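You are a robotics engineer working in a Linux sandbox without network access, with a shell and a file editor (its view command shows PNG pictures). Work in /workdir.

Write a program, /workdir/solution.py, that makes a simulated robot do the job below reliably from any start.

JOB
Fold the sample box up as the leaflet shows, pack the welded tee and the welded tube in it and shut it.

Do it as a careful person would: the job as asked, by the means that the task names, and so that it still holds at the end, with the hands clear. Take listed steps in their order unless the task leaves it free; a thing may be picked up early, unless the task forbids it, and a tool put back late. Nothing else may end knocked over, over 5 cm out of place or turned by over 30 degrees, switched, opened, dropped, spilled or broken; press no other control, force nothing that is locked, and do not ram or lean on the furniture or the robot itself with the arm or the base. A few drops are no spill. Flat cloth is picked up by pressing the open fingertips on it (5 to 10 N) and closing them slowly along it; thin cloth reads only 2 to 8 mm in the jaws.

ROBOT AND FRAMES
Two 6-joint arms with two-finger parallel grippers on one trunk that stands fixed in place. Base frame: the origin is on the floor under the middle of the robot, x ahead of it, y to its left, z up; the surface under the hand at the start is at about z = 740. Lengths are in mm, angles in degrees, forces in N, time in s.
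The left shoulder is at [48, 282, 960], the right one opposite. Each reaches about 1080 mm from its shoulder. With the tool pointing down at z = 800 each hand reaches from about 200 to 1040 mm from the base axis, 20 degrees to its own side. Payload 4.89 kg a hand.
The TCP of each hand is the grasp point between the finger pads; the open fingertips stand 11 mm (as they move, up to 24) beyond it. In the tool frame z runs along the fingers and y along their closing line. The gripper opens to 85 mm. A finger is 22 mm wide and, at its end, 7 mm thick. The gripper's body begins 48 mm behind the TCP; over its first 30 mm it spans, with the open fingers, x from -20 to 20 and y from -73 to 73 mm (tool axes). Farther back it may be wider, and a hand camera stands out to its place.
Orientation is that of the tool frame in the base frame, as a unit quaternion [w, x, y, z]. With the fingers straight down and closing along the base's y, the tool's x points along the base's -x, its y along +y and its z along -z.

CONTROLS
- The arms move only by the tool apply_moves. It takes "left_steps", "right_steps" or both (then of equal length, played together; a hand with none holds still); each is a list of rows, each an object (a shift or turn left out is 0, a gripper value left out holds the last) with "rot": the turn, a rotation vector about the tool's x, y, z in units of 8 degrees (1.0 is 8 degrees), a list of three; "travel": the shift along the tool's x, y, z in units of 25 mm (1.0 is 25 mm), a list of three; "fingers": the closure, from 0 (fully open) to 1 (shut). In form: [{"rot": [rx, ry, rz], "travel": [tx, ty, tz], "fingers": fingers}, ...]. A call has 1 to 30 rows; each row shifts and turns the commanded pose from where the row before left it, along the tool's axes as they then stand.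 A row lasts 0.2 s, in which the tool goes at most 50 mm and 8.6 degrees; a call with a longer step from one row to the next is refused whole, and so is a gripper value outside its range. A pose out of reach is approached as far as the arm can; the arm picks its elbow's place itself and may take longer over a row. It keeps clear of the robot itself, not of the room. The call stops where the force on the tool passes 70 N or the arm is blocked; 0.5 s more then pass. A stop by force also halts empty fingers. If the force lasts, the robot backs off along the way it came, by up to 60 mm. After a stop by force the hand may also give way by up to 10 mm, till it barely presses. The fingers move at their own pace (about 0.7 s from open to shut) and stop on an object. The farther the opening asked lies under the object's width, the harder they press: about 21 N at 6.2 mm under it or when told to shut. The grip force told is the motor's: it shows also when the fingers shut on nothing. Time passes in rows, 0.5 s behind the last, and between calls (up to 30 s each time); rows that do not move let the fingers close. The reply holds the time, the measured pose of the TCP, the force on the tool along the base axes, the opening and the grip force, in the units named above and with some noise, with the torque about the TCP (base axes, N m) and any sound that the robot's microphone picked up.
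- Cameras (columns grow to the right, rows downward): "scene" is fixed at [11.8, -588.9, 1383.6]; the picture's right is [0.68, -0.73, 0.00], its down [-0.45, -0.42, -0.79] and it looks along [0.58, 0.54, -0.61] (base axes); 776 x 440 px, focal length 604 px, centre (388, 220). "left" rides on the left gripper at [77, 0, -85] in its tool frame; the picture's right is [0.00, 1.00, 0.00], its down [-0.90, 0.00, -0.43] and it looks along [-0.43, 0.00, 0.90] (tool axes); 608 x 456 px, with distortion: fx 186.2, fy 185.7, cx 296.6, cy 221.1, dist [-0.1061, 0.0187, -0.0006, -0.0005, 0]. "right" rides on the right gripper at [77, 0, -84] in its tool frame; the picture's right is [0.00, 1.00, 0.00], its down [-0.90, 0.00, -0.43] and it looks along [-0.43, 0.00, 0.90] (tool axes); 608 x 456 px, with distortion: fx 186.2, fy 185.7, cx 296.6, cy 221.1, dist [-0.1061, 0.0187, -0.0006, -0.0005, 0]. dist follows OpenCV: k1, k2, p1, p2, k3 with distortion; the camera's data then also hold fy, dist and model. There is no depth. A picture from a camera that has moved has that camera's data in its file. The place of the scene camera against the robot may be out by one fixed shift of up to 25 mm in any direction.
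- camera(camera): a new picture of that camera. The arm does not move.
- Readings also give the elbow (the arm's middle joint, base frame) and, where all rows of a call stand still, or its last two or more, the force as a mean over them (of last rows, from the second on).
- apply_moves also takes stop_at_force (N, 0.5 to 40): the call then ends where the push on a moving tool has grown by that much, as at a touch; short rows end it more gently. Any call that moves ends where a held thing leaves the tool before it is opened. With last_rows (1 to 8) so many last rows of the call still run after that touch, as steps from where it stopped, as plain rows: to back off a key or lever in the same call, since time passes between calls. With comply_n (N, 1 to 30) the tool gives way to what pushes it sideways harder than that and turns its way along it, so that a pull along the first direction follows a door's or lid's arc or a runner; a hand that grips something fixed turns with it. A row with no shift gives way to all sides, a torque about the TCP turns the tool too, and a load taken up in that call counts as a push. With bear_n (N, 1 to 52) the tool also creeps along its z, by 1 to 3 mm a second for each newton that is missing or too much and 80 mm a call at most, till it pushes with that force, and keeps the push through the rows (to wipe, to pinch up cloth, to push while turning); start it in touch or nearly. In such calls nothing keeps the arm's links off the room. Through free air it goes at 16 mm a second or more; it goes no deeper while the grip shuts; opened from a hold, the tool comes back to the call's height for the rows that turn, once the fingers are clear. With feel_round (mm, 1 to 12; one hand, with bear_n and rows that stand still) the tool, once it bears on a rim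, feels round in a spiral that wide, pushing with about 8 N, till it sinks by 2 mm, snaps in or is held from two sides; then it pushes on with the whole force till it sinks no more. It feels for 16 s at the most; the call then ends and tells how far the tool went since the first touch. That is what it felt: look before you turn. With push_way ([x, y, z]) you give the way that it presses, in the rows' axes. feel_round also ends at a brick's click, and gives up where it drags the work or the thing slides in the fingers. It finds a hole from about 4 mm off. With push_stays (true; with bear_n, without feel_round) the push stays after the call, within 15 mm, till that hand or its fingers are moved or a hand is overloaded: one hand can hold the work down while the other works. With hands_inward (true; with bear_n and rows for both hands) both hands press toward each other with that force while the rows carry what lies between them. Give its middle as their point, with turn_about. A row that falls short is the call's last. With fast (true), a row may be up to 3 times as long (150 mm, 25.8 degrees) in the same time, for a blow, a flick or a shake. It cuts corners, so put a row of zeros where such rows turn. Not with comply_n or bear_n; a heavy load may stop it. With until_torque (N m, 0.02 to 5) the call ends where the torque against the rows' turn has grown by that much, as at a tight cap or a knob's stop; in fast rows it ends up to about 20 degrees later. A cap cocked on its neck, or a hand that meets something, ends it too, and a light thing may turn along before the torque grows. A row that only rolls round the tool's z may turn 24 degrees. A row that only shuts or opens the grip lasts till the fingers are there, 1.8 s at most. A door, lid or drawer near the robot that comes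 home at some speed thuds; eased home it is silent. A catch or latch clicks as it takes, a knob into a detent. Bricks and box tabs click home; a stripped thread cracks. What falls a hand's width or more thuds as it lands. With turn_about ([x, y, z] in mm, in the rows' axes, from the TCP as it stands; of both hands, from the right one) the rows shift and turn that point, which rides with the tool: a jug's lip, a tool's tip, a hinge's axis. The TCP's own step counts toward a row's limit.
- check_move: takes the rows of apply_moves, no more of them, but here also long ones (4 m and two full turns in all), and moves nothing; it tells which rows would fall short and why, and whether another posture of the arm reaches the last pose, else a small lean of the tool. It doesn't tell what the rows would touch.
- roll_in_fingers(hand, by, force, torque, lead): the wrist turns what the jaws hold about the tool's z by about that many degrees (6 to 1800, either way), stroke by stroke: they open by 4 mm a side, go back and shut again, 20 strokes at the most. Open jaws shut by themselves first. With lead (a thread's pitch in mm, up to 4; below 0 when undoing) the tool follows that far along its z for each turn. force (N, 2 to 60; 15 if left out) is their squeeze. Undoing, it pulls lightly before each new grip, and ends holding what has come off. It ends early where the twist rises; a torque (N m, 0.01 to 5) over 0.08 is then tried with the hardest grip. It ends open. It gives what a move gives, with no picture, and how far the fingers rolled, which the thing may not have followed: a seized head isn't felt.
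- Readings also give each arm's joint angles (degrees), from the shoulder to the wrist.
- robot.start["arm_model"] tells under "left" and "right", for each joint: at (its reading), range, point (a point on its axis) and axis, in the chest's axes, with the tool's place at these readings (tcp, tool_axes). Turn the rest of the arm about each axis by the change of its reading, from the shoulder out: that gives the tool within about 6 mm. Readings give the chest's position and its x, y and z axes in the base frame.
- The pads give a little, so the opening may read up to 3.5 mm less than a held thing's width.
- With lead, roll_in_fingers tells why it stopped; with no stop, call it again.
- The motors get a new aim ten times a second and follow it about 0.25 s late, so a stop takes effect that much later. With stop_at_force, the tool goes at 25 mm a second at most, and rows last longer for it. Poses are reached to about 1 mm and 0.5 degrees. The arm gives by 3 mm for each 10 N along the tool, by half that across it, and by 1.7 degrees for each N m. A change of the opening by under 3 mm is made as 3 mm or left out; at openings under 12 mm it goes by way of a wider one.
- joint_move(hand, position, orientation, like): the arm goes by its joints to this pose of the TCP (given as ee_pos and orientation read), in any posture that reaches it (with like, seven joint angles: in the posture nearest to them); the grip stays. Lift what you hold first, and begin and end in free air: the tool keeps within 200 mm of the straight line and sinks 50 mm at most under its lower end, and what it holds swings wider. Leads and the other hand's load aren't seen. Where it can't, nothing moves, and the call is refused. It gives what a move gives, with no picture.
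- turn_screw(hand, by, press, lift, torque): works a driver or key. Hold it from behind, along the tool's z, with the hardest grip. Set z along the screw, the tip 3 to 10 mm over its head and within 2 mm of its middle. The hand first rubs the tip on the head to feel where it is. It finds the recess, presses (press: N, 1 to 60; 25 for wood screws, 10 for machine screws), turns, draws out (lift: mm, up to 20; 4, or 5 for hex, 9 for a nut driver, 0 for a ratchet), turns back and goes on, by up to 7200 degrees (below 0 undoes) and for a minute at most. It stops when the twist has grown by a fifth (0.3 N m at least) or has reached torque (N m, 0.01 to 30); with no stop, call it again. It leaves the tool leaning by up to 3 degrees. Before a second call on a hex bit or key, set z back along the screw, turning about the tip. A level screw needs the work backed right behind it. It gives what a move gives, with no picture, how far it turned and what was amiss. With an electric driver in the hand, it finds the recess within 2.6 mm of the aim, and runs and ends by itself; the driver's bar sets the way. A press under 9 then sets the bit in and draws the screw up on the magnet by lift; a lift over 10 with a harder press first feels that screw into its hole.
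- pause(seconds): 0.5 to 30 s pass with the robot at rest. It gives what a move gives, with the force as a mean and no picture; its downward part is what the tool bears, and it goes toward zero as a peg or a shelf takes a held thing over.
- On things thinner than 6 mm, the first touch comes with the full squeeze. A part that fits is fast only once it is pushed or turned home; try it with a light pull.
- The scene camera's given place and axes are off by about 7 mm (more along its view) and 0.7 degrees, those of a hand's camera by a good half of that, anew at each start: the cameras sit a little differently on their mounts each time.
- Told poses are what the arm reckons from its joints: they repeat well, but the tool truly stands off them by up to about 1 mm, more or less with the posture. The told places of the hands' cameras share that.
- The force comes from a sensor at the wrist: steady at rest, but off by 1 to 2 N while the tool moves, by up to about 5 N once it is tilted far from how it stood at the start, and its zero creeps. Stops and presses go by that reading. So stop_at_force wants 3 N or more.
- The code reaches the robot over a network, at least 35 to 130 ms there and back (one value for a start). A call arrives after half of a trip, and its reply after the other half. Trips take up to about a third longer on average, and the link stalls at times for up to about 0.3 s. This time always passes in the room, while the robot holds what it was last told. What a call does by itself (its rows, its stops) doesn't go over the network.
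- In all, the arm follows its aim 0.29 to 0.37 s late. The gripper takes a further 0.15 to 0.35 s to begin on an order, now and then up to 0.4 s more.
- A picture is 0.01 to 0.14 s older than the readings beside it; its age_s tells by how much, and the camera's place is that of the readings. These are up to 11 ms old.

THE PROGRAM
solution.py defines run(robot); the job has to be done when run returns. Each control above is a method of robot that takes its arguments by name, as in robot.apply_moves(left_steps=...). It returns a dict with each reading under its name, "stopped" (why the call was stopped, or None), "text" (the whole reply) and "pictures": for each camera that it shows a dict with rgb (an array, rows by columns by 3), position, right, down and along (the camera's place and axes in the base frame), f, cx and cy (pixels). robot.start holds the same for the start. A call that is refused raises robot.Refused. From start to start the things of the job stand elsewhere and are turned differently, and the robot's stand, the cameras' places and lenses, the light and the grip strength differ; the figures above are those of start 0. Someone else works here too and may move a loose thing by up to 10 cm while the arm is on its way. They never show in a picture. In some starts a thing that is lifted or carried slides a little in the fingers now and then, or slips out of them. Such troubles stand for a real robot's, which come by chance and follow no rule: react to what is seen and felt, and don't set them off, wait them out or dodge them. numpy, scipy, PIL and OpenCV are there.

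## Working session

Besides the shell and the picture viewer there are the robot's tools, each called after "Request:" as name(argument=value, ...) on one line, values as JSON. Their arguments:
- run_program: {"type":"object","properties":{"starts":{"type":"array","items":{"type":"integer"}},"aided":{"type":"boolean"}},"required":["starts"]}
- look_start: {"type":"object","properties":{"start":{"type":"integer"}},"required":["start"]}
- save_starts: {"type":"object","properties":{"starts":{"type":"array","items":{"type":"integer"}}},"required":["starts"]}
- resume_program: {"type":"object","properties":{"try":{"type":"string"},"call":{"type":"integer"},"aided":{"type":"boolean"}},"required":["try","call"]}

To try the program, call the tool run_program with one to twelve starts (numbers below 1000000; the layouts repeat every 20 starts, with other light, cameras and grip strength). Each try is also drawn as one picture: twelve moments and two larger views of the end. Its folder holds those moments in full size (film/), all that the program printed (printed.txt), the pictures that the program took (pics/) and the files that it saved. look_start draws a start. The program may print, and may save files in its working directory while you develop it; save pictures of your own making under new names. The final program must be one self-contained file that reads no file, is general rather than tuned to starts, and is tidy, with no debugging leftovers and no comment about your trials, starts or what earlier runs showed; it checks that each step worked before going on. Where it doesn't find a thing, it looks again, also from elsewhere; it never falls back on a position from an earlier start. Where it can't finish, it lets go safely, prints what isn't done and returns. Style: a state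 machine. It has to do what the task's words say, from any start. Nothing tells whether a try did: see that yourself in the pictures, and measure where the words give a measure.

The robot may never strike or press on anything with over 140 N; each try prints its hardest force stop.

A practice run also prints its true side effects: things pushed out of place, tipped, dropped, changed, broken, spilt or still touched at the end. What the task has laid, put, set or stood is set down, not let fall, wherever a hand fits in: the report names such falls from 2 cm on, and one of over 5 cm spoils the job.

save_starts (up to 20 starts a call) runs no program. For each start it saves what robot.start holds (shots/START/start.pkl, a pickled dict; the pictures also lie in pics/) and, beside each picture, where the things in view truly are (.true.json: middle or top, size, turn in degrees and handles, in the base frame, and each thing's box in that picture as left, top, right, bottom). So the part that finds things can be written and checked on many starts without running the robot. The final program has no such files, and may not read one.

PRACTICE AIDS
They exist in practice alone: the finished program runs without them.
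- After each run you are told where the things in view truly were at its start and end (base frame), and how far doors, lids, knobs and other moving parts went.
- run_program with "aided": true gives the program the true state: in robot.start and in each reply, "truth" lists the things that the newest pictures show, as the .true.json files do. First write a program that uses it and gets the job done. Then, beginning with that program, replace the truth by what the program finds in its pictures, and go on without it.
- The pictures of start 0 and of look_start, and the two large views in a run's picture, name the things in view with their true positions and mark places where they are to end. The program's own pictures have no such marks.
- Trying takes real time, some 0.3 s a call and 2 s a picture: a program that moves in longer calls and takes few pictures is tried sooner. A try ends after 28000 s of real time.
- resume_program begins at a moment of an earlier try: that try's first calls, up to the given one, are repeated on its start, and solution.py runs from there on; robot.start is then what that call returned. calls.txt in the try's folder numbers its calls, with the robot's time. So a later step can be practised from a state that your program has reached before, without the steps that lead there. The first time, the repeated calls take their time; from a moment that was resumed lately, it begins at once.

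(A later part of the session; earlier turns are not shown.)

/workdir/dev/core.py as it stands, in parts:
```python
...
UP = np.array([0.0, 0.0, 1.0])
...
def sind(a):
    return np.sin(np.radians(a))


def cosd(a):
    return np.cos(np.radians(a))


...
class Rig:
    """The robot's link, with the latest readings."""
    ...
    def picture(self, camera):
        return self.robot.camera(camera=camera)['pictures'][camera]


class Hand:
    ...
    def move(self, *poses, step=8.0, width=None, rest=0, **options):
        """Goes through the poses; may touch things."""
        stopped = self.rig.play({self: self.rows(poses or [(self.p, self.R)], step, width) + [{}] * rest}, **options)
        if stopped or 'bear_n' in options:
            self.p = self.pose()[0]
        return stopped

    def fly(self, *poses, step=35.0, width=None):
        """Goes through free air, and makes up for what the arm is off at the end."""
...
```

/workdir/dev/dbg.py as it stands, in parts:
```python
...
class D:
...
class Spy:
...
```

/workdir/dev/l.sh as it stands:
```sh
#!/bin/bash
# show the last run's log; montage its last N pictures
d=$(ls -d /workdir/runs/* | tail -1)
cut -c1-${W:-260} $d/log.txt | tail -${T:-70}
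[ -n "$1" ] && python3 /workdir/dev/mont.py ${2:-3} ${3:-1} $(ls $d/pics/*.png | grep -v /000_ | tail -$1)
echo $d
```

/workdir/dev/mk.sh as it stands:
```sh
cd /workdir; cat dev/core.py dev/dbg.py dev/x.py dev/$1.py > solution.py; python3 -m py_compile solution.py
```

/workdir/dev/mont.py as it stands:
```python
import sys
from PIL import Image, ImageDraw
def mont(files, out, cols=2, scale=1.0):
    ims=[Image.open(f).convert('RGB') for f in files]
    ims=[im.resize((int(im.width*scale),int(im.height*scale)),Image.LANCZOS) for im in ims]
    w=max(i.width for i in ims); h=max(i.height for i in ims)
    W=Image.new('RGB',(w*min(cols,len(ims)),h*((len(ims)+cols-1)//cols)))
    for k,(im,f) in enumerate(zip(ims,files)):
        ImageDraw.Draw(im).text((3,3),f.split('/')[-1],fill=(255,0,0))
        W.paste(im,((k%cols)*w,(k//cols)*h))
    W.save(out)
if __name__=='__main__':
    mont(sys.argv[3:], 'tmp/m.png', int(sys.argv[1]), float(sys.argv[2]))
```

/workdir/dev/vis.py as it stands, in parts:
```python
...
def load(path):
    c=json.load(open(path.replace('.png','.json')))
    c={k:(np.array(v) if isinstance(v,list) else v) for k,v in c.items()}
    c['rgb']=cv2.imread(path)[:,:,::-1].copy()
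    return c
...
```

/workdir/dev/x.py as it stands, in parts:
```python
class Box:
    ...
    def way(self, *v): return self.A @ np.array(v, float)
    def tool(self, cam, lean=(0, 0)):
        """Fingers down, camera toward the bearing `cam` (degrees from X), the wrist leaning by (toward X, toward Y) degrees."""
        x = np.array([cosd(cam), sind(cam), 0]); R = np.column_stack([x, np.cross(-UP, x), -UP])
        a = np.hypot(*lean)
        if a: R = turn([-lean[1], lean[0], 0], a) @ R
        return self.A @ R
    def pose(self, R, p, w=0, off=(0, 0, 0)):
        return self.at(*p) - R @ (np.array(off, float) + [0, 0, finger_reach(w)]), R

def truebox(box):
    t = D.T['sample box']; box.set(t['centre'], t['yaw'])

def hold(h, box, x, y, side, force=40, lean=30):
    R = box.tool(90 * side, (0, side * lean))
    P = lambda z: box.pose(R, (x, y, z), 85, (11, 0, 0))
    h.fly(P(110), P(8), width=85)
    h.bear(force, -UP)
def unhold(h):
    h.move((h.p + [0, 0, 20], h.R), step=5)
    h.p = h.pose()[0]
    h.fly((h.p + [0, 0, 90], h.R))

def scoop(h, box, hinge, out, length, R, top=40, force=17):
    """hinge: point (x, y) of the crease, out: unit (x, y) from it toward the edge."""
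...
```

```bash
cd /workdir && ls runs runs/013_start1 runs/013_start1/pics dev tmp && cat dev/vis.py && cat dev/arm.py
```

```text
dev:
arm.py
base.py
core.py
dbg.py
e1.py
e2.py
e3.py
e4.py
e5.py
e6.py
e7.py
e8.py
l.sh
mk.sh
mont.py
vis.py
x.py

runs:
002_start0
003_start1
004_start1
005_start1
006_start1
007_start1
008_start1
009_start1
010_start1
011_start1
012_start1
013_start1

runs/013_start1:
calls.txt
film
film.png
log.txt
pics
printed.txt
solution.py

runs/013_start1/pics:
000_left.json
000_left.png
000_right.json
000_right.png
000_scene.json
000_scene.png
011_right.json
011_right.png
021_right.json
021_right.png
036_right.json
036_right.png

tmp:
all0.png
all1.png
leaf.png
log.txt
m.png
s.png
t.py
import numpy as np, cv2, json
def load(path):
    c=json.load(open(path.replace('.png','.json')))
    c={k:(np.array(v) if isinstance(v,list) else v) for k,v in c.items()}
    c['rgb']=cv2.imread(path)[:,:,::-1].copy()
    return c
def project(c,P):
    d=np.asarray(P,float)-c['position']
    z=d@c['along']; zz=np.maximum(z,1e-3)
    x=d@c['right']/zz; y=d@c['down']/zz
    r2=x*x+y*y
    if 'dist' in c:
        k1,k2,p1,p2,k3=c['dist']
        g=1+k1*r2+k2*r2*r2+k3*r2**3
        x,y=x*g+2*p1*x*y+p2*(r2+2*x*x), y*g+p1*(r2+2*y*y)+2*p2*x*y
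    uv=np.stack([c['f']*x+c['cx'],c.get('fy',c['f'])*y+c['cy']],-1)
    uv[(z<1)|(r2>6)]=-1e4
    return uv
def ortho(c,C,yaw,xr,yr,s,z=742.5):
    xs=np.arange(xr[0],xr[1],1/s); ys=np.arange(yr[0],yr[1],1/s)
    Y,X=np.meshgrid(ys,xs)
    a=np.radians(yaw)
    P=np.stack([C[0]+X*np.cos(a)-Y*np.sin(a),C[1]+X*np.sin(a)+Y*np.cos(a),X*0+z],-1)
    uv=project(c,P).astype(np.float32)
    return cv2.remap(c['rgb'],uv[...,0],uv[...,1],cv2.INTER_CUBIC)
def grid(im,xr,yr,s,step=20):
    im=im.copy(); ov=im.copy()
    for x in range(int(np.ceil(xr[0]/step))*step,xr[1],step):
        cv2.line(ov,(0,int((x-xr[0])*s)),(im.shape[1],int((x-xr[0])*s)),(0,0,255),1)
        cv2.putText(im,str(x),(0,int((x-xr[0])*s)),0,0.4,(255,0,0))
    for y in range(int(np.ceil(yr[0]/step))*step,yr[1],step):
        cv2.line(ov,(int((y-yr[0])*s),0),(int((y-yr[0])*s),im.shape[0]),(0,0,255),1)
        cv2.putText(im,str(y),(int((y-yr[0])*s),12),0,0.4,(255,0,0))
    return cv2.addWeighted(im,0.75,ov,0.25,0)
def save(n,im): cv2.imwrite(n,im[:,:,::-1])
"""Offline model of the two arms: kinematics and rough shapes (as point clouds with radii)."""
import numpy as np, pickle
from scipy.spatial.transform import Rotation as Rot
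_d = pickle.load(open('/workdir/shots/0/start.pkl', 'rb'))
AM = _d['arm_model']; CH = np.array([0, 0, 960.])
IDX = [0, 1, 3, 4, 5, 6]
def rotm(a, t):
    K = np.array([[0, -a[2], a[1]], [a[2], 0, -a[0]], [-a[1], a[0], 0]])
    return np.eye(3) + np.sin(t) * K + (1 - np.cos(t)) * K @ K
def seg(a, b, r, n=None):
    a = np.array(a, float); b = np.array(b, float)
    n = n or max(2, int(np.linalg.norm(b - a) / (0.35 * r)) + 1)
    return np.c_[np.linspace(a, b, n), np.full(n, r)]
def reach(w): return np.sqrt(57.15 ** 2 - (w / 2 - 4.9) ** 2) - 32.9
def hand_cloud(w):
    """Tool-frame spheres of the gripper."""
    t = reach(w); out = []
    for s in (-1, 1):
        for x in (-7.5, 0, 7.5):
            out.append(seg([x, s * (w / 2 + 3.5), t - 3.5], [x, s * (w / 2 + 3.5), t - 36], 3.5, 10))
        for x in (-8, 8):
            out.append(seg([x, s * (w / 2 + 8), t - 40], [x, s * (w / 2 + 20), t - 55], 6, 4))
            ky, kz = 55 + 13 * w / 85, -62 - 22 * w / 85
            out.append(seg([x, s * (w / 2 + 20), t - 55], [x, s * ky, kz], 7, 8))
            out.append(seg([x, s * ky, kz], [x, s * 31, -88], 7, 5))
        for x in (-13.5, 13.5):
            out.append(seg([x, s * (w / 2 + 8), t - 46], [x, s * 13, -80], 6, 9))
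    for y in (-18, 0, 18):
        out.append(seg([0, y, -70], [0, y, -90], 21, 3))
    out.append(seg([0, 0, -108], [0, 0, -190], 39, 6))
    out.append(np.array([[83, y, -97, 18.] for y in (-5, 5)])); out.append(seg([40, 0, -120], [80, 0, -100], 9))
    return np.vstack(out)
class Arm:
    def __init__(self, h):
        m = AM[h]; self.h = h
        self.q0 = np.radians(np.array(m['at'])[IDX]); self.lim = np.radians(np.array(m['range'])[IDX])
        self.P = np.array(m['point'])[IDX] + CH; A = np.array(m['axis'])[IDX]
        self.A = A / np.linalg.norm(A, axis=1)[:, None]
        self.tcp = np.array(m['tcp']) + CH; U, _, V = np.linalg.svd(np.array(m['tool_axes']).T); self.R = U @ V
        P = self.P; lat = P[4] - P[3]; lat /= np.linalg.norm(lat)
        w2 = P[5] + [0, 0, 100]; f = w2 - P[4]; f /= np.linalg.norm(f)
        e = P[2] + 131 * lat
        self.shapes = [(2, seg(P[1], e, 50)), (2, seg(e + 20 * lat, e - 60 * lat, 60)), (3, seg(P[2] - 5 * lat, P[2] + 100 * lat, 58)),
                       (3, seg(P[2], P[3], 40)), (3, seg(P[3] - 20 * lat, P[3] + 60 * lat, 42)),
                       (4, seg(P[3] + 60 * lat, P[4], 40)), (4, seg(P[4] - 22 * f, P[4] + 50 * f, 42)),
                       (5, seg(P[4] + 50 * f, w2, 40)), (5, seg(w2 + [0, 0, 22], w2 - [0, 0, 60], 42))]
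    def links(self, q):
        R = np.eye(3); t = np.zeros(3); L = [(R, t)]
        for i in range(6):
            Ri = rotm(self.A[i], q[i] - self.q0[i])
            t = t + R @ (self.P[i] - Ri @ self.P[i]); R = R @ Ri; L.append((R, t))
        return L
    def fk(self, q):
        R, t = self.links(q)[6]
        return R @ self.tcp + t, R @ self.R
    def ik(self, p, R, q=None):
        q = (self.q0 if q is None else q).copy()
        for it in range(200):
            L = self.links(q); Rq, t = L[6]; pc = Rq @ self.tcp + t
            e = np.r_[p - pc, 200 * Rot.from_matrix(R @ (Rq @ self.R).T).as_rotvec()]
            if np.linalg.norm(e) < 0.05: return q
            J = np.zeros((6, 6))
            for i in range(6):
                a = L[i][0] @ self.A[i]; o = L[i][0] @ self.P[i] + L[i][1]
                J[:, i] = np.r_[np.cross(a, pc - o), 200 * a]
            n = np.linalg.norm(e)
            if n > 40: e *= 40 / n
            q += np.linalg.solve(J.T @ J + 25 * np.eye(6), J.T @ e)
        return None
    def cloud(self, q, w):
        L = self.links(q); out = []
        for k, s in self.shapes:
            out.append(np.c_[s[:, :3] @ L[k][0].T + L[k][1], s[:, 3]])
        p, R = self.fk(q); s = hand_cloud(w)
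        return np.vstack(out), np.c_[s[:, :3] @ R.T + p, s[:, 3]]
    def margin(self, q):
        return np.degrees(np.minimum(q - self.lim[:, 0], self.lim[:, 1] - q).min())
ARMS = {h: Arm(h) for h in ('left', 'right')}
def gap(a, b):
    d = np.linalg.norm(a[:, None, :3] - b[None, :, :3], axis=2) - a[:, None, 3] - b[None, :, 3]
    return d.min()
def draw(clouds, polys, out, centre=(480, 0, 900), s=1.0):
    import cv2
    views = [((0, -1, 0), (-1, 0, 0)), ((0, -1, 0), (0, 0, -1)), ((1, 0, 0), (0, 0, -1))]
    W = 640; ims = []
    for u, v in views:
        u = np.array(u, float); v = np.array(v, float); n = np.cross(u, v)
        im = np.full((W, W, 3), 255, np.uint8); items = []
        pr = lambda p: (int(W / 2 + s * (p - centre) @ u), int(W / 2 + s * (p - centre) @ v))
        for c, col in clouds:
            for r in c: items.append((r[:3] @ n, 'c', r, col))
        for P in polys: items.append((np.mean(P, 0) @ n, 'p', P, (120, 170, 210)))
        for d, k, r, col in sorted(items, key=lambda t: -t[0]):
            if k == 'c':
                cv2.circle(im, pr(r[:3]), int(s * r[3]), col, -1); cv2.circle(im, pr(r[:3]), int(s * r[3]), tuple(int(c * .8) for c in col), 1)
            else:
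                pts = np.array([pr(p) for p in r]); cv2.fillPoly(im, [pts], col); cv2.polylines(im, [pts], True, (0, 0, 0))
        ims.append(im)
    cv2.imwrite(out, np.hstack(ims))
```

```bash
cd /workdir && dev/l.sh 3 3 1
```

```text
start  @491,70,741/0/0
#1 4s l tip 20.4 25.5 13.3 F 0.2 -0.5 0.4 w85 oF 0.0 0.2 -0.1 |  @491,70,741/0/0 
#2 6s l tip 20.4 25.4 8.4 F -6.8 -1.0 38.7 w86 oF 0.4 0.2 0.2 |  @491,70,741/0/0 
#3 10s r tip -154.7 -19.7 8.1 F 0.6 0.4 0.7 w0 oF -7.8 -1.3 41.9 |  @491,70,741/0/0 
#4 12s r tip -147.6 -19.9 -0.0 F -0.9 -0.2 1.2 w0 oF -7.3 -1.0 41.5 |  @491,70,741/0/0 
#5 13s r tip -144.7 -20.2 0.1 F -13.4 -0.3 4.8 w0 oF -5.2 -1.1 40.5 |  @492,70,741/0/0 
#6 18s r tip -130.0 -20.6 31.7 F -12.4 -2.9 4.6 w0 oF -0.7 -0.5 39.7 | LS=41 @494,70,741/1/0 
#7 20s r tip -149.5 -20.4 31.2 F 0.5 -0.5 0.3 w0 oF -1.4 -0.6 40.0 | LS=16 @494,70,741/1/0 
#8 cam right | LS=16 @494,70,741/1/0
#9 21s r tip -155.0 -20.2 2.2 F -0.0 -0.2 0.5 w0 oF -1.5 -0.9 40.5 | LS=16 @494,70,741/1/0 
#10 25s r tip -118.6 -19.5 31.6 F -4.4 0.2 1.9 w0 oF -0.5 -1.0 39.6 | LS=75 @494,70,741/1/0 
#11 28s r tip -147.0 -20.0 5.9 F 0.6 -0.1 0.3 w0 oF -0.7 -1.1 40.1 | LS=37 @494,70,741/1/0 
#12 32s r tip -100.2 -19.5 41.7 F -3.0 -0.4 -1.1 w0 oF -0.9 -0.7 39.9 | LS=96 @494,70,741/1/0 
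#13 36s r tip -143.2 -19.9 12.4 F 0.4 -0.0 0.1 w0 oF -0.8 -0.8 40.0 | LS=49 @494,71,741/1/0 
#14 pause | LS=49 @494,71,741/1/0
#15 cam right | LS=49 @494,71,741/1/0
#16 51s r tip -86.6 -19.9 39.6 F -3.0 -0.4 0.3 w0 oF -0.5 -1.0 39.6 | LS=111 @494,71,741/1/0 
#17 55s r tip -138.0 -20.6 18.0 F 0.5 0.3 0.2 w0 oF -0.8 -0.5 39.9 | LS=58 @494,71,741/1/0 
#18 60s r tip -74.3 -19.6 33.5 F -3.4 0.9 0.4 w0 oF -0.6 -0.9 39.7 | LS=128 @494,71,741/1/0 
#19 65s r tip -132.3 -19.6 23.2 F 0.8 -0.0 0.1 w0 oF -1.1 -0.8 39.9 | LS=68 @494,71,741/1/0 
#20 70s r tip -67.1 -19.5 27.2 F -6.1 -2.2 4.9 w0 oF -0.3 -0.9 39.5 | lbe=-10 lfe=-10 LS=140 @494,71,741/1/0 
#21 75s r tip -125.1 -19.6 27.6 F 0.6 -0.1 0.0 w0 oF -0.6 -0.7 40.2 | LS=76 @495,71,741/1/0 
#22 80s r tip -63.2 -19.4 22.6 F -8.3 -1.7 11.6 w0 oF 0.3 -0.9 39.2 | lbe=-28 lfe=-28 LS=147 @495,71,741/1/0 
#23 85s r tip -121.5 -19.6 28.7 F 0.6 -0.1 0.0 w0 oF -0.6 -0.4 39.5 | lbe=-12 lfe=-12 LS=82 @495,71,741/1/0 
#24 pause | lbe=-12 lfe=-12 LS=82 @495,71,741/1/0
#25 cam right | lbe=-12 lfe=-12 LS=82 @495,71,741/1/0
/workdir/runs/013_start1
```

View /workdir/runs/013_start1/film.png

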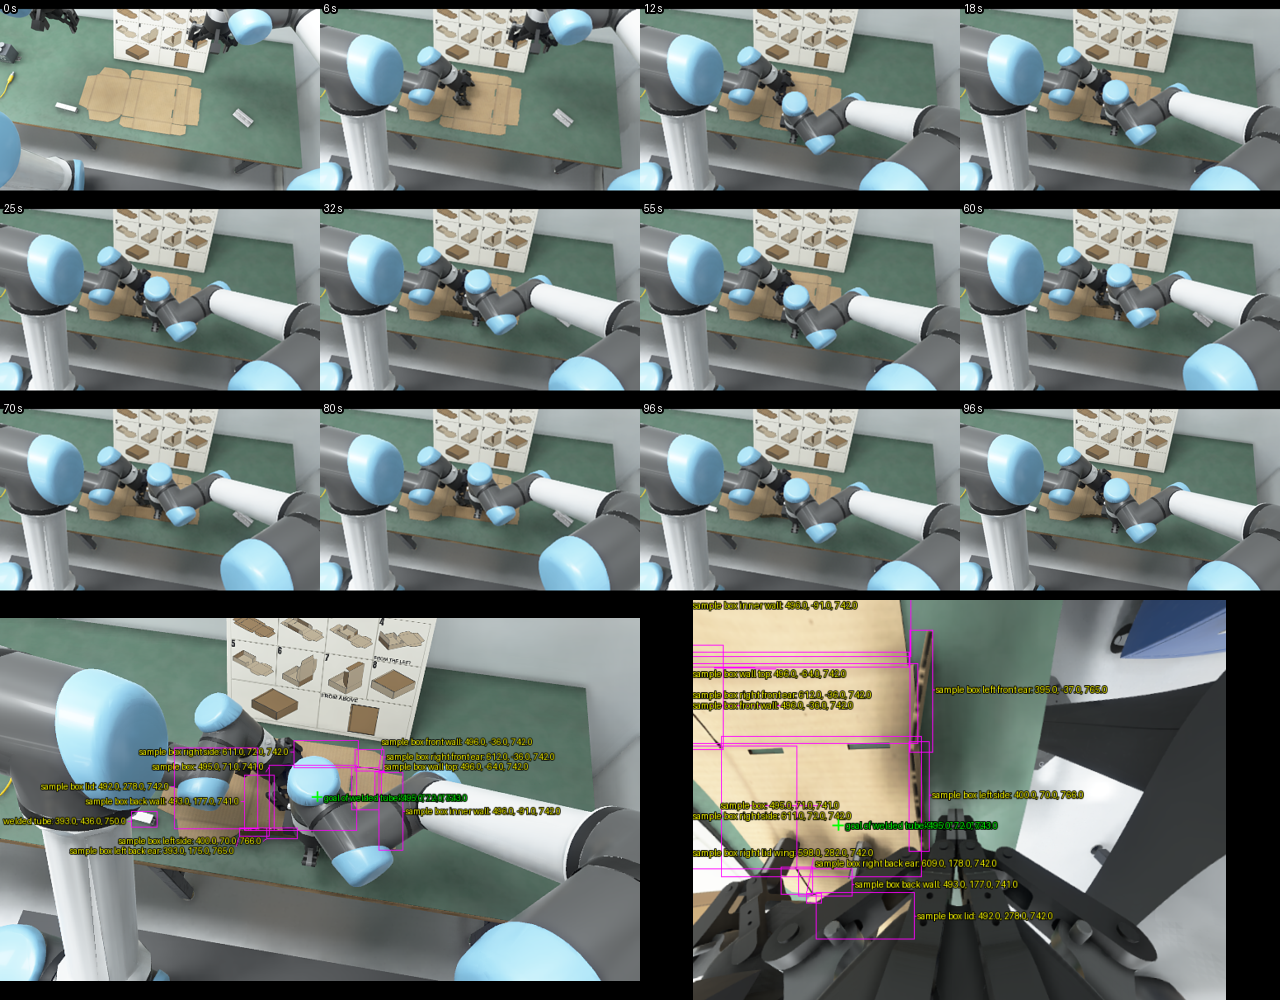

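View /workdir/tmp/leaf.png

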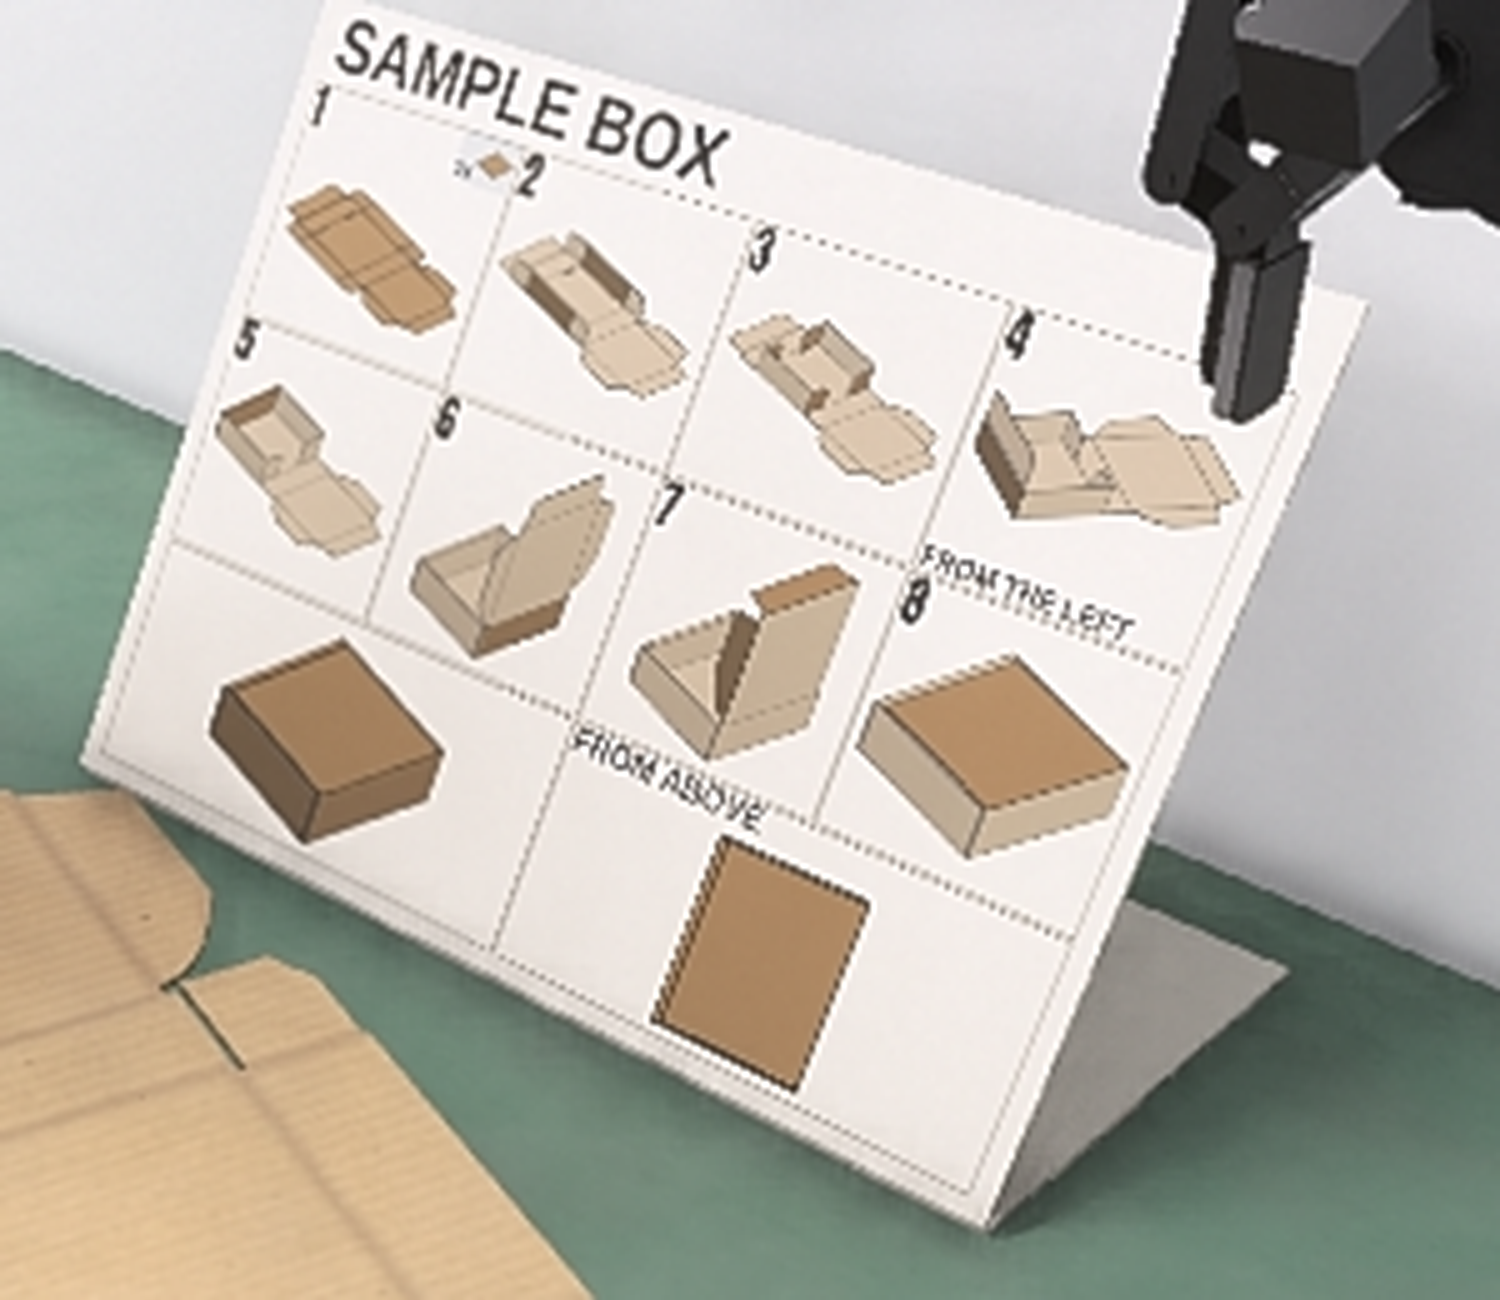

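```bash
cd /workdir && cat > tmp/t.py <<'E'
import json,glob,numpy as np
for s in range(20):
    T={}
    for f in glob.glob(f'shots/{s}/pics/*.true.json'):
        d=json.load(open(f))
        d=d if isinstance(d,list) else d.get('things',d)
        for t in d: T[t['name']]=t
    if s==0: print({k:{a:b for a,b in v.items() if a not in('box',)} for k,v in T.items() if k in('sample box','welded tee','welded tube','sample box lid','sample box lid flap','sample box left lid wing')}); print(list(T))
    b=T['sample box']; a=np.radians(b['yaw']); A=np.array([[np.cos(a),np.sin(a)],[-np.sin(a),np.cos(a)]]); C=np.array(b['centre'][:2])
    o='%2d box %4d %4d %4d'%(s,*C,b['yaw'])
    for n in T:
        if n.startswith('welded') or 'leaf' in n:
            t=T[n]; c=np.array(t.get('centre',t.get('top'))[:2]); o+=' | %s %4d %4d (%4d %4d) %4d'%(n[-4:],*c,*(A@(c-C)),t['yaw']) if 'goal' not in n else ''
    print(o)
E
python3 tmp/t.py
```

```text
{'sample box': {'name': 'sample box', 'centre': [448.0, -33.0, 741.0], 'size': [183.0, 163.0, 3.0], 'yaw': -20.0, 'tilt': 0, 'foot_top_z': [740.0, 743.0]}, 'welded tee': {'name': 'welded tee', 'centre': [546.0, -344.0, 750.0], 'size': [80.0, 40.0, 21.0], 'yaw': -30.0, 'tilt': 0, 'foot_top_z': [740.0, 761.0]}, 'welded tube': {'name': 'welded tube', 'centre': [487.0, 327.0, 750.0], 'size': [90.0, 20.0, 20.0], 'yaw': -147.0, 'tilt': 0, 'foot_top_z': [740.0, 760.0]}, 'sample box lid flap': {'name': 'sample box lid flap', 'centre': [550.0, 253.0, 741.0], 'handles': [[555.0, 265.0, 741.0]], 'moves': 'turns', 'axis': [0.94, -0.34, 0.0], 'pivot': [543.0, 234.0, 741.0], 'now': 0.0, 'shut_open': [90.0, 0.0]}, 'sample box lid': {'name': 'sample box lid', 'centre': [518.0, 162.0, 741.0], 'moves': 'turns', 'axis': [0.94, -0.34, 0.0], 'pivot': [492.0, 90.0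, 741.0], 'now': 0.0, 'shut_open': [90.0, 0.0]}, 'sample box left lid wing': {'name': 'sample box left lid wing', 'centre': [419.0, 201.0, 741.0], 'handles': [[410.0, 216.0, 741.0]], 'moves': 'turns', 'axis': [0.34, 0.94, 0.0], 'pivot': [436.0, 192.0, 741.0], 'now': 0.0, 'shut_open': [90.0, 0.0]}}
['sample box', 'welded tee', 'sample box inside', 'welded tube', 'sample box lid flap', 'sample box lid', 'sample box right lid wing', 'sample box left lid wing', 'sample box right front ear', 'leaflet', 'sample box back wall', 'sample box right back ear', 'sample box left back ear', 'sample box inner wall', 'sample box wall top', 'sample box right side']
 0 box  448  -33  -20 |  tee  546 -344 ( 198 -258)  -30 | tube  487  327 ( -86  351) -147 | flet  754  -13 ( 280  123)  -89
 1 box  491   70    0 |  tee  471 -298 ( -20 -368)   55 | tube  393  436 ( -98  366)  -96 | flet  762   90 ( 271   20)  -91
 2 box  408   65    5 |  tee  607 -299 ( 166 -379)  -19 | tube  490  498 ( 119  424)   15 | flet  720   46 ( 309  -46)  -92
 3 box  468  -41   17 |  tee  327 -296 (-209 -202)  152 | tube  574  280 ( 195  275)   84 | flet  727    2 ( 260  -34)  -89
 4 box  600   -7   16 |  tee  682 -359 ( -18 -360)  163 | tube  712  364 ( 209  325)   -1
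 5 box  491  -98   26 |  tee  602 -387 ( -26 -308)   39 | tube  509  312 ( 195  360)  152 | flet  822  -89 ( 301 -137)  -90
 6 box  478 -122    3 |  tee  616 -494 ( 118 -378) -148 | tube  467  309 (  11  430)   88 | flet  758 -122 ( 279  -14)  -90
 7 box  576 -132    7 |  tee  535 -410 ( -74 -270)   77 | tube  510  354 (  -6  490)   -9
 8 box  575  -95  -12 |  tee  610 -363 (  89 -254)  -33 | tube  590  336 ( -74  424)   25 | flet  872  -38 ( 278  117)  -88
 9 box  527  -54  -15 |  tee  608 -318 ( 146 -234)  -58 | tube  560  356 ( -74  404)  169 | flet  818 -102 ( 293   28)  -86
10 box  431  -48   10 |  tee  561 -343 (  76 -313) -175 | tube  441  414 (  90  453)   70 | flet  753   26 ( 329   16)  -96
11 box  557   40  -13 |  tee  535 -240 (  41 -277)  -29 | tube  792  351 ( 159  355) -170
12 box  526   20  -11 |  tee  722 -265 ( 246 -242)  -47 | tube  486  440 (-119  404)  -65 | flet  816   38 ( 281   73)  -93
13 box  442 -124   21 |  tee  348 -379 (-179 -204)  144 | tube  345  311 (  65  440)  -29 | flet  716 -145 ( 248 -117)  -87
14 box  598  -42  161 |  tee  597 -433 (-126  370)    0 | tube  607  269 (  92 -296)  127 | flet  880  -72 (-276  -63)  -91
15 box  520 -108   24 |  tee  597 -391 ( -44 -289)    9 | tube  564  232 ( 178  292)  -28 | flet  824  -70 ( 293  -88)  -91
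16 box  426   16    9 |  tee  423 -209 ( -38 -221)  172 | tube  478  397 ( 110  368)  -27 | flet  711   12 ( 280  -48)  -86
17 box  468  -58  -13 |  tee  469 -381 (  73 -314) -105 | tube  552  345 (  -8  411) -148
18 box  394   18   17 |  tee  628 -315 ( 126 -386)  -76 | tube  455  382 ( 164  330)  -95 | flet  707   61 ( 311  -50)  -88
19 box  428  109   22 |  tee  576 -271 (  -5 -407)   50 | tube  515  446 ( 206  279)  -58 | flet  710  145 ( 274  -72)  -91
```

```bash
cd /workdir && cat >> dev/x.py <<'E'

def overbend(h, box, hinge, out, length, R, top, r=None):
    o = np.array([out[0], out[1], 0.]); H = np.array([hinge[0], hinge[1], 0.]); r = r or length - 9
    def arc(a):
        if a < 90:
            return box.pose(R, H + o * (length * cosd(a) + 9) + UP * max(1.5 + r * sind(a) - 8, 1.5))
        return box.pose(R, H + o * (r * cosd(a) + 1.5 * sind(a) + 6.5) + UP * (1.5 + r * sind(a) - 1.5 * cosd(a)))
    h.fly(box.pose(R, H + o * (length + 14) + UP * 20), box.pose(R, H + o * (length + 14) + UP * 2))
    h.move(*[arc(a) for a in np.arange(15, 131, 5)])
    for a in range(140, top + 1, 10):
        h.move(arc(a), rest=1)
    h.move(*[arc(a) for a in np.arange(top, 84, -5)])
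    h.fly((h.p + box.way(*o) * 10, R), (h.p + box.way(*o) * 10 + UP * 60, R))
E
cat > dev/e9.py <<'E'
def run(robot):
    rig = Rig(Spy(robot)); L, Rr = rig.hands['left'], rig.hands['right']
    box = Box((0, 0), 0); truebox(box); D.frame = lambda: (box.C, box.A)
    R = box.tool(-90)
    for s in (-1, 1):
        hold(L, box, -20 * s, 35, 1)
        truebox(box)
        scoop(Rr, box, (91.5 * s, -10), (s, 0), 49.5, R)
        truebox(box)
        overbend(Rr, box, (91.5 * s, -20), (s, 0), 49.5, R, 170 if s < 0 else 160)
        rig.picture('right')
        unhold(L)
E
dev/mk.sh e9
```

```text
(no output)
```

Request:
run_program(starts=[1], aided=true)

```text
start 1: the program ran to its end; ended at 77 s after 35 calls; force stops 0; side effects: none; picture: runs/014_start1/film.png
truly, at the start (base frame, mm): sample box middle [491.0, 70.0, 741.0], turned 0.0 degrees; welded tee middle [471.0, -298.0, 750.0], turned 55.0 degrees; sample box inside top [491.0, 72.0, 743.0], turned 0.0 degrees; welded tube middle [393.0, 436.0, 750.0], turned -96.0 degrees; sample box lid flap middle [489.0, 374.0, 741.0], turned to 0.0 degrees (shut 90.0, open 0.0); sample box inner wall middle [492.0, -91.0, 741.0], turned to 0.0 degrees (shut 90.0, open 0.0); sample box wall top middle [492.0, -64.0, 741.0], turned to -0.0 degrees (shut 90.0, open 0.0); sample box right front ear middle [608.0, -36.0, 741.0], turned to -0.0 degrees (shut 90.0, open 0.0); sample box front wall middle [492.0, -36.0, 741.0], turned to -0.0 degrees (shut 90.0, open 0.0); sample box right lid wing middle [596.0, 281.0, 741.0], turned to 0.0 degrees (shut 90.0, open 0.0); sample box lid middle [490.0, 278.0, 741.0], turned to 0.0 degrees (shut 90.0, open 0.0); leaflet middle [762.0,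 90.0, 873.0], turned -91.0 degrees; sample box right side middle [607.0, 71.0, 741.0], turned to 0.0 degrees (shut 90.0, open 0.0); sample box left front ear middle [376.0, -38.0, 741.0], turned to -0.0 degrees (shut 90.0, open 0.0); sample box left lid wing middle [384.0, 280.0, 741.0], turned to 0.0 degrees (shut 90.0, open 0.0); sample box right back ear middle [606.0, 177.0, 741.0], turned to 0.0 degrees (shut 90.0, open 0.0)
truly, at the end (base frame, mm): sample box middle [493.0, 71.0, 741.0], turned 0.0 degrees; welded tee middle [471.0, -298.0, 750.0], turned 55.0 degrees; sample box inside top [493.0, 73.0, 743.0], turned 0.0 degrees; welded tube middle [393.0, 436.0, 750.0], turned -96.0 degrees; sample box right side middle [589.0, 72.0, 766.0], turned to 80.0 degrees (shut 90.0, open 0.0); sample box left side middle [399.0, 71.0, 766.0], turned to 85.0 degrees (shut 90.0, open 0.0); sample box right front ear middle [594.0, -35.0, 765.0], turned to -10.2 degrees (shut 90.0, open 0.0); sample box back wall middle [492.0, 177.0, 742.0], turned to 0.1 degrees (shut 90.0, open 0.0); sample box left back ear middle [383.0, 171.0, 765.0], turned to -34.4 degrees (shut 90.0, open 0.0); leaflet middle [762.0, 90.0, 873.0], turned -91.0 degrees; sample box right back ear middle [593.0, 177.0, 765.0], turned to -10.2 degrees (shut 90.0, open 0.0); sample box front wall middle [493.0, -35.0, 742.0], turned to 0.0 degrees (shut 90.0, open 0.0); sample box left front ear middle [383.0, -32.0, 764.0], turned to -34.4 degrees (shut 90.0, open 0.0); sample box wall top middle [494.0, -63.0, 742.0], turned to 0.0 degrees (shut 90.0, open 0.0); sample box lid middle [492.0, 278.0, 742.0], turned to -0.2 degrees (shut 90.0, open 0.0); sample box inner wall middle [494.0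, -90.0, 742.0], turned to 0.0 degrees (shut 90.0, open 0.0)
truly, parts that move: sample box lid flap turns from 90 (shut) to 0 (open) degrees: 0 at the start, 0 to 0 on the way, 0 at the end; sample box inner wall turns from 90 (shut) to 0 (open) degrees: 0 at the start, 0 to 0 on the way, 0 at the end; sample box wall top turns from 90 (shut) to 0 (open) degrees: -0 at the start, -0 to -0 on the way, 0 at the end; sample box right front ear turns from 90 (shut) to 0 (open) degrees: -0 at the start, -24.4 to -0 on the way, -10.2 at the end; sample box front wall turns from 90 (shut) to 0 (open) degrees: -0 at the start, -0 to -0 on the way, 0 at the end; sample box right lid wing turns from 90 (shut) to 0 (open) degrees: 0 at the start, 0 to 0 on the way, 0 at the end; sample box lid turns from 90 (shut) to 0 (open) degrees: 0 at the start, -0.2 to 0 on the way, -0.2 at the end; sample box right side turns from 90 (shut) to 0 (open) degrees: 0 at the start, 0 to 145.8 on the way, 80 at the end
```

```bash
cd /workdir && dev/l.sh 2 2 1
```

```text
start  @491,70,741/0/0
#1 4s l tip 20.4 25.5 13.3 F 0.2 -0.5 0.4 w85 oF 0.0 0.2 -0.1 |  @491,70,741/0/0 
#2 6s l tip 20.4 25.4 8.4 F -6.8 -1.0 38.7 w86 oF 0.4 0.2 0.2 |  @491,70,741/0/0 
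#3 10s r tip -154.4 -10.0 8.4 F 0.2 0.2 0.6 w0 oF -7.4 -1.2 41.5 |  @491,70,741/0/0 
#4 12s r tip -147.7 -10.4 -0.0 F -1.6 -0.4 2.6 w0 oF -7.2 -1.3 41.7 |  @491,70,741/0/0 
#5 14s r tip -144.7 -10.5 0.1 F -13.8 -0.3 5.0 w0 oF -4.7 -1.0 40.6 |  @492,70,741/0/0 
#6 18s r tip -129.7 -10.9 32.0 F -11.9 -2.9 3.9 w0 oF 0.0 -0.9 39.5 | LS=41 @494,70,741/1/0 
#7 20s r tip -149.8 -9.9 31.1 F 0.8 -0.3 0.1 w0 oF -0.7 -1.2 40.0 | LS=16 @494,70,741/1/0 
#8 21s r tip -154.9 -21.0 2.4 F 0.2 -0.0 0.5 w0 oF -0.9 -0.9 40.0 | LS=16 @494,70,741/1/0 
#9 27s r tip -74.5 -20.4 34.3 F -3.2 -0.7 1.4 w0 oF -0.5 -1.1 40.0 | LS=128 @494,70,741/1/0 
#10 28s r tip -69.2 -20.1 29.9 F -4.2 0.3 2.6 w0 oF -0.2 -1.0 39.9 | lbe=-2 lfe=-2 LS=135 @494,70,741/1/0 
#11 29s r tip -65.5 -20.4 26.1 F -6.9 -3.3 6.6 w0 oF 0.1 -0.9 39.8 | lbe=-14 lfe=-14 LS=142 @494,70,741/1/0 
#12 30s r tip -62.6 -20.3 22.3 F -9.1 -5.1 13.6 w0 oF 0.6 -1.1 39.0 | lbe=-30 lfe=-30 LS=148 @494,71,741/1/0 
#13 32s r tip -59.1 -20.2 15.9 F -4.4 -4.2 13.0 w0 oF 0.3 -0.6 39.6 | lbe=-70 lfe=-70 LS=159 @494,71,741/1/0 
#14 37s r tip -105.0 -20.1 34.0 F -0.5 0.1 0.4 w0 oF -0.2 -1.0 39.8 | lbe=-34 lfe=-34 LS=91 @494,71,741/1/0 
#15 38s r tip -114.6 -20.3 93.3 F 0.5 -0.0 -0.3 w0 oF -0.0 -0.7 39.5 | lbe=-34 lfe=-34 LS=86 @494,71,741/1/0 
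#16 cam right | lbe=-34 lfe=-34 LS=86 @494,71,741/1/0
#17 40s l tip 17.6 25.1 12.7 F -0.0 -0.4 -0.2 w85 oF 0.4 -0.1 -0.2 | lbe=-34 lfe=-34 LS=86 @493,71,741/1/0 
#18 42s l tip 17.4 25.4 103.0 F -0.0 -0.7 -0.3 w85 oF 0.4 -0.0 -0.3 | lbe=-34 lfe=-34 LS=86 @493,71,741/1/0 
#19 43s l tip -19.8 25.4 14.2 F 0.1 -0.6 0.5 w85 oF 0.4 -0.0 -0.2 | lbe=-34 lfe=-34 LS=86 @493,71,741/1/0 
#20 45s l tip -19.4 25.6 8.5 F -3.8 -1.0 35.9 w86 oF -0.0 -0.2 -0.5 | lbe=-34 lfe=-34 LS=86 @493,71,741/1/0 
#21 48s r tip 153.9 -9.7 7.5 F 0.0 0.3 0.2 w0 oF -4.3 -1.0 41.8 | lbe=-34 lfe=-34 LS=86 @493,71,741/1/0 
#22 50s r tip 147.9 -9.9 -0.1 F 2.9 0.1 2.7 w0 oF -4.5 -1.2 42.0 | lbe=-34 lfe=-34 LS=86 @493,71,741/1/0 
#23 51s r tip 144.9 -9.9 0.1 F 14.0 2.1 0.4 w0 oF -5.0 -1.1 42.5 | lbe=-34 lfe=-34 LS=86 @493,71,741/1/0 
#24 56s r tip 130.5 -10.4 33.5 F 11.2 1.2 4.3 w0 oF -5.4 -3.6 39.9 | lbe=-34 lfe=-34 LS=86 RS=44 @493,71,741/0/0 
#25 58s r tip 150.5 -9.7 31.1 F -0.3 0.0 -0.2 w0 oF -5.2 -3.6 39.7 | lbe=-34 lfe=-34 LS=86 RS=18 @493,71,741/0/0 
#26 59s r tip 154.7 -20.0 1.6 F 0.3 -0.1 0.2 w0 oF -4.7 -3.0 39.7 | lbe=-34 lfe=-34 LS=86 RS=18 @493,71,741/0/0 
#27 65s r tip 74.1 -20.6 34.3 F 3.0 -1.4 1.5 w0 oF -4.5 -3.4 39.8 | lbe=-34 lfe=-34 LS=86 RS=127 @493,71,741/0/0 
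#28 66s r tip 69.1 -20.5 30.1 F 3.9 -1.0 2.9 w0 oF -5.0 -3.4 39.3 | lbe=-34 lfe=-34 LS=86 RS=135 @493,71,741/0/0 
#29 67s r tip 66.0 -20.6 27.2 F 5.8 -1.9 6.5 w0 oF -4.6 -3.1 39.5 | lbe=-34 lfe=-34 LS=86 rbe=-11 rfe=-11 RS=140 @493,71,741/0/0 
#30 69s r tip 63.4 -20.6 23.4 F 5.7 -3.1 13.2 w0 oF -4.3 -3.3 39.2 | lbe=-34 lfe=-34 LS=86 rbe=-24 rfe=-24 RS=146 @493,71,741/0/0 
#31 73s r tip 104.9 -20.0 33.8 F 0.3 -0.2 0.1 w0 oF -4.6 -3.1 39.1 | lbe=-34 lfe=-34 LS=86 rbe=-10 rfe=-10 RS=90 @493,71,741/0/0 
#32 74s r tip 114.4 -20.5 93.7 F -0.1 -0.1 -0.6 w0 oF -4.2 -3.2 39.3 | lbe=-34 lfe=-34 LS=86 rbe=-10 rfe=-10 RS=80 @493,71,741/0/0 
#33 cam right | lbe=-34 lfe=-34 LS=86 rbe=-10 rfe=-10 RS=80 @493,71,741/0/0
#34 76s l tip -19.8 24.4 13.7 F 0.1 -0.2 0.0 w85 oF 0.1 0.0 -0.2 | lbe=-34 lfe=-34 LS=85 rbe=-10 rfe=-10 RS=80 @493,71,741/0/0 
#35 77s l tip -20.2 24.7 103.9 F -0.1 -0.6 0.3 w85 oF 0.0 0.1 -0.3 | lbe=-34 lfe=-34 LS=85 rbe=-10 rfe=-10 RS=80 @493,71,741/0/0 
/workdir/runs/014_start1
```

```bash
cd /workdir && cat >> dev/x.py <<'E'

def ear(h, box, sx, sy, a0=-30, squeeze=16, w=50):
    R = box.tool(90 * sy)
    def P(a, z=28):
        u = np.array([-sx * sind(a), sy * cosd(a), 0]); n = np.array([-sx * cosd(a), -sy * sind(a), 0])
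        c = np.array([96 * sx, 78.3 * sy, z]) + 34 * u - (1.5 + 6 * abs(n[0]) + 11 * abs(n[1])) * n
        return box.pose(R, c + [sx * (w / 2 + 5), 0, 0], w)
    h.fly(P(a0, 80), P(a0), width=w)
    h.move(*[P(a) for a in range(a0, 121, 10)], step=6)
    Q = lambda x, z, w: box.pose(R, (sx * x, sy * (78.3 - 27), z), w)
    h.move(Q(84, 28, w), step=5)
    h.move(Q(96 - squeeze / 2, 28, squeeze), width=squeeze, rest=5)
    h.move(Q(84, 28, w), width=w, rest=3)
    h.fly(Q(84, 80, w))
E
cat > dev/e10.py <<'E'
def run(robot):
    rig = Rig(Spy(robot)); L, Rr = rig.hands['left'], rig.hands['right']
    box = Box((0, 0), 0); truebox(box); D.frame = lambda: (box.C, box.A)
    hold(L, box, 0, 35, 1, 20)
    ear(Rr, box, 1, -1, -30)
    ear(Rr, box, -1, -1, -50)
    rig.picture('right')
    unhold(L)
    L.fly(box.pose(box.tool(90), (0, 200, 150)))
    hold(Rr, box, 0, -5, -1, 20)
    ear(L, box, 1, 1, -30)
    ear(L, box, -1, 1, -50)
    rig.picture('left')
    unhold(Rr)
    rig.picture('right')
E
dev/mk.sh e10
```

```text
(no output)
```

Request:
resume_program(try="014_start1", call=35, aided=true)

```text
start 1: the program ran to its end; ended at 155 s after 39 calls; force stops 0; side effects: none; picture: runs/015_start1/film.png
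truly, at the start (base frame, mm): sample box middle [491.0, 70.0, 741.0], turned 0.0 degrees; welded tee middle [471.0, -298.0, 750.0], turned 55.0 degrees; sample box inside top [491.0, 72.0, 743.0], turned 0.0 degrees; welded tube middle [393.0, 436.0, 750.0], turned -96.0 degrees; sample box lid flap middle [489.0, 374.0, 741.0], turned to 0.0 degrees (shut 90.0, open 0.0); sample box inner wall middle [492.0, -91.0, 741.0], turned to 0.0 degrees (shut 90.0, open 0.0); sample box wall top middle [492.0, -64.0, 741.0], turned to -0.0 degrees (shut 90.0, open 0.0); sample box right front ear middle [608.0, -36.0, 741.0], turned to -0.0 degrees (shut 90.0, open 0.0); sample box front wall middle [492.0, -36.0, 741.0], turned to -0.0 degrees (shut 90.0, open 0.0); sample box right lid wing middle [596.0, 281.0, 741.0], turned to 0.0 degrees (shut 90.0, open 0.0); sample box lid middle [490.0, 278.0, 741.0], turned to 0.0 degrees (shut 90.0, open 0.0); leaflet middle [762.0, 90.0, 873.0], turned -91.0 degrees; sample box right side middle [607.0, 71.0, 741.0], turned to 0.0 degrees (shut 90.0, open 0.0); sample box left front ear middle [376.0, -38.0, 741.0], turned to -0.0 degrees (shut 90.0, open 0.0); sample box left lid wing middle [384.0, 280.0, 741.0], turned to 0.0 degrees (shut 90.0, open 0.0); sample box right back ear middle [606.0, 177.0, 741.0], turned to 0.0 degrees (shut 90.0, open 0.0)
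truly, at the end (base frame, mm): sample box middle [492.0, 65.0, 741.0], turned -5.0 degrees; welded tee middle [471.0, -298.0, 750.0], turned 55.0 degrees; sample box inside top [492.0, 67.0, 743.0], turned -5.0 degrees; welded tube middle [393.0, 436.0, 750.0], turned -96.0 degrees; sample box left back ear middle [429.0, 151.0, 771.0], turned to 87.4 degrees (shut 90.0, open 0.0); sample box left side middle [396.0, 74.0, 766.0], turned to 77.8 degrees (shut 90.0, open 0.0); sample box right side middle [587.0, 57.0, 766.0], turned to 80.1 degrees (shut 90.0, open 0.0); sample box left front ear middle [417.0, -8.0, 772.0], turned to 86.7 degrees (shut 90.0, open 0.0); sample box back wall middle [501.0, 171.0, 742.0], turned to 0.0 degrees (shut 90.0, open 0.0); sample box front wall middle [482.0, -41.0, 742.0], turned to 0.0 degrees (shut 90.0, open 0.0); sample box right back ear middle [594.0, 162.0, 766.0], turned to 4.8 degrees (shut 90.0, open 0.0); sample box right front ear middle [572.0, -49.0, 767.0], turned to 10.5 degrees (shut 90.0, open 0.0); sample box wall top middle [480.0, -68.0, 742.0], turned to -0.3 degrees (shut 90.0, open 0.0); sample box left lid wing middle [405.0, 284.0, 742.0], turned to 0.1 degrees (shut 90.0, open 0.0); sample box inner wall middle [477.0, -96.0, 742.0], turned to 1.2 degrees (shut 90.0, open 0.0); sample box lid middle [510.0, 272.0, 742.0], turned to -0.0 degrees (shut 90.0, open 0.0)
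truly, parts that move: sample box lid flap turns from 90 (shut) to 0 (open) degrees: 0 at the start, 0 to 0 on the way, 0 at the end; sample box inner wall turns from 90 (shut) to 0 (open) degrees: 0 at the start, 0 to 1.3 on the way, 1.2 at the end; sample box wall top turns from 90 (shut) to 0 (open) degrees: -0 at the start, -0.3 to 0.5 on the way, -0.3 at the end; sample box right front ear turns from 90 (shut) to 0 (open) degrees: -0 at the start, -24.4 to 11.2 on the way, 10.5 at the end; sample box front wall turns from 90 (shut) to 0 (open) degrees: -0 at the start, -0.1 to 0.5 on the way, 0 at the end; sample box right lid wing turns from 90 (shut) to 0 (open) degrees: 0 at the start, 0 to 0 on the way, 0 at the end; sample box lid turns from 90 (shut) to 0 (open) degrees: 0 at the start, -0.2 to 0 on the way, -0 at the end; sample box right side turns from 90 (shut) to 0 (open) degrees: 0 at the start, 0 to 145.8 on the way, 80.1 at the end
```

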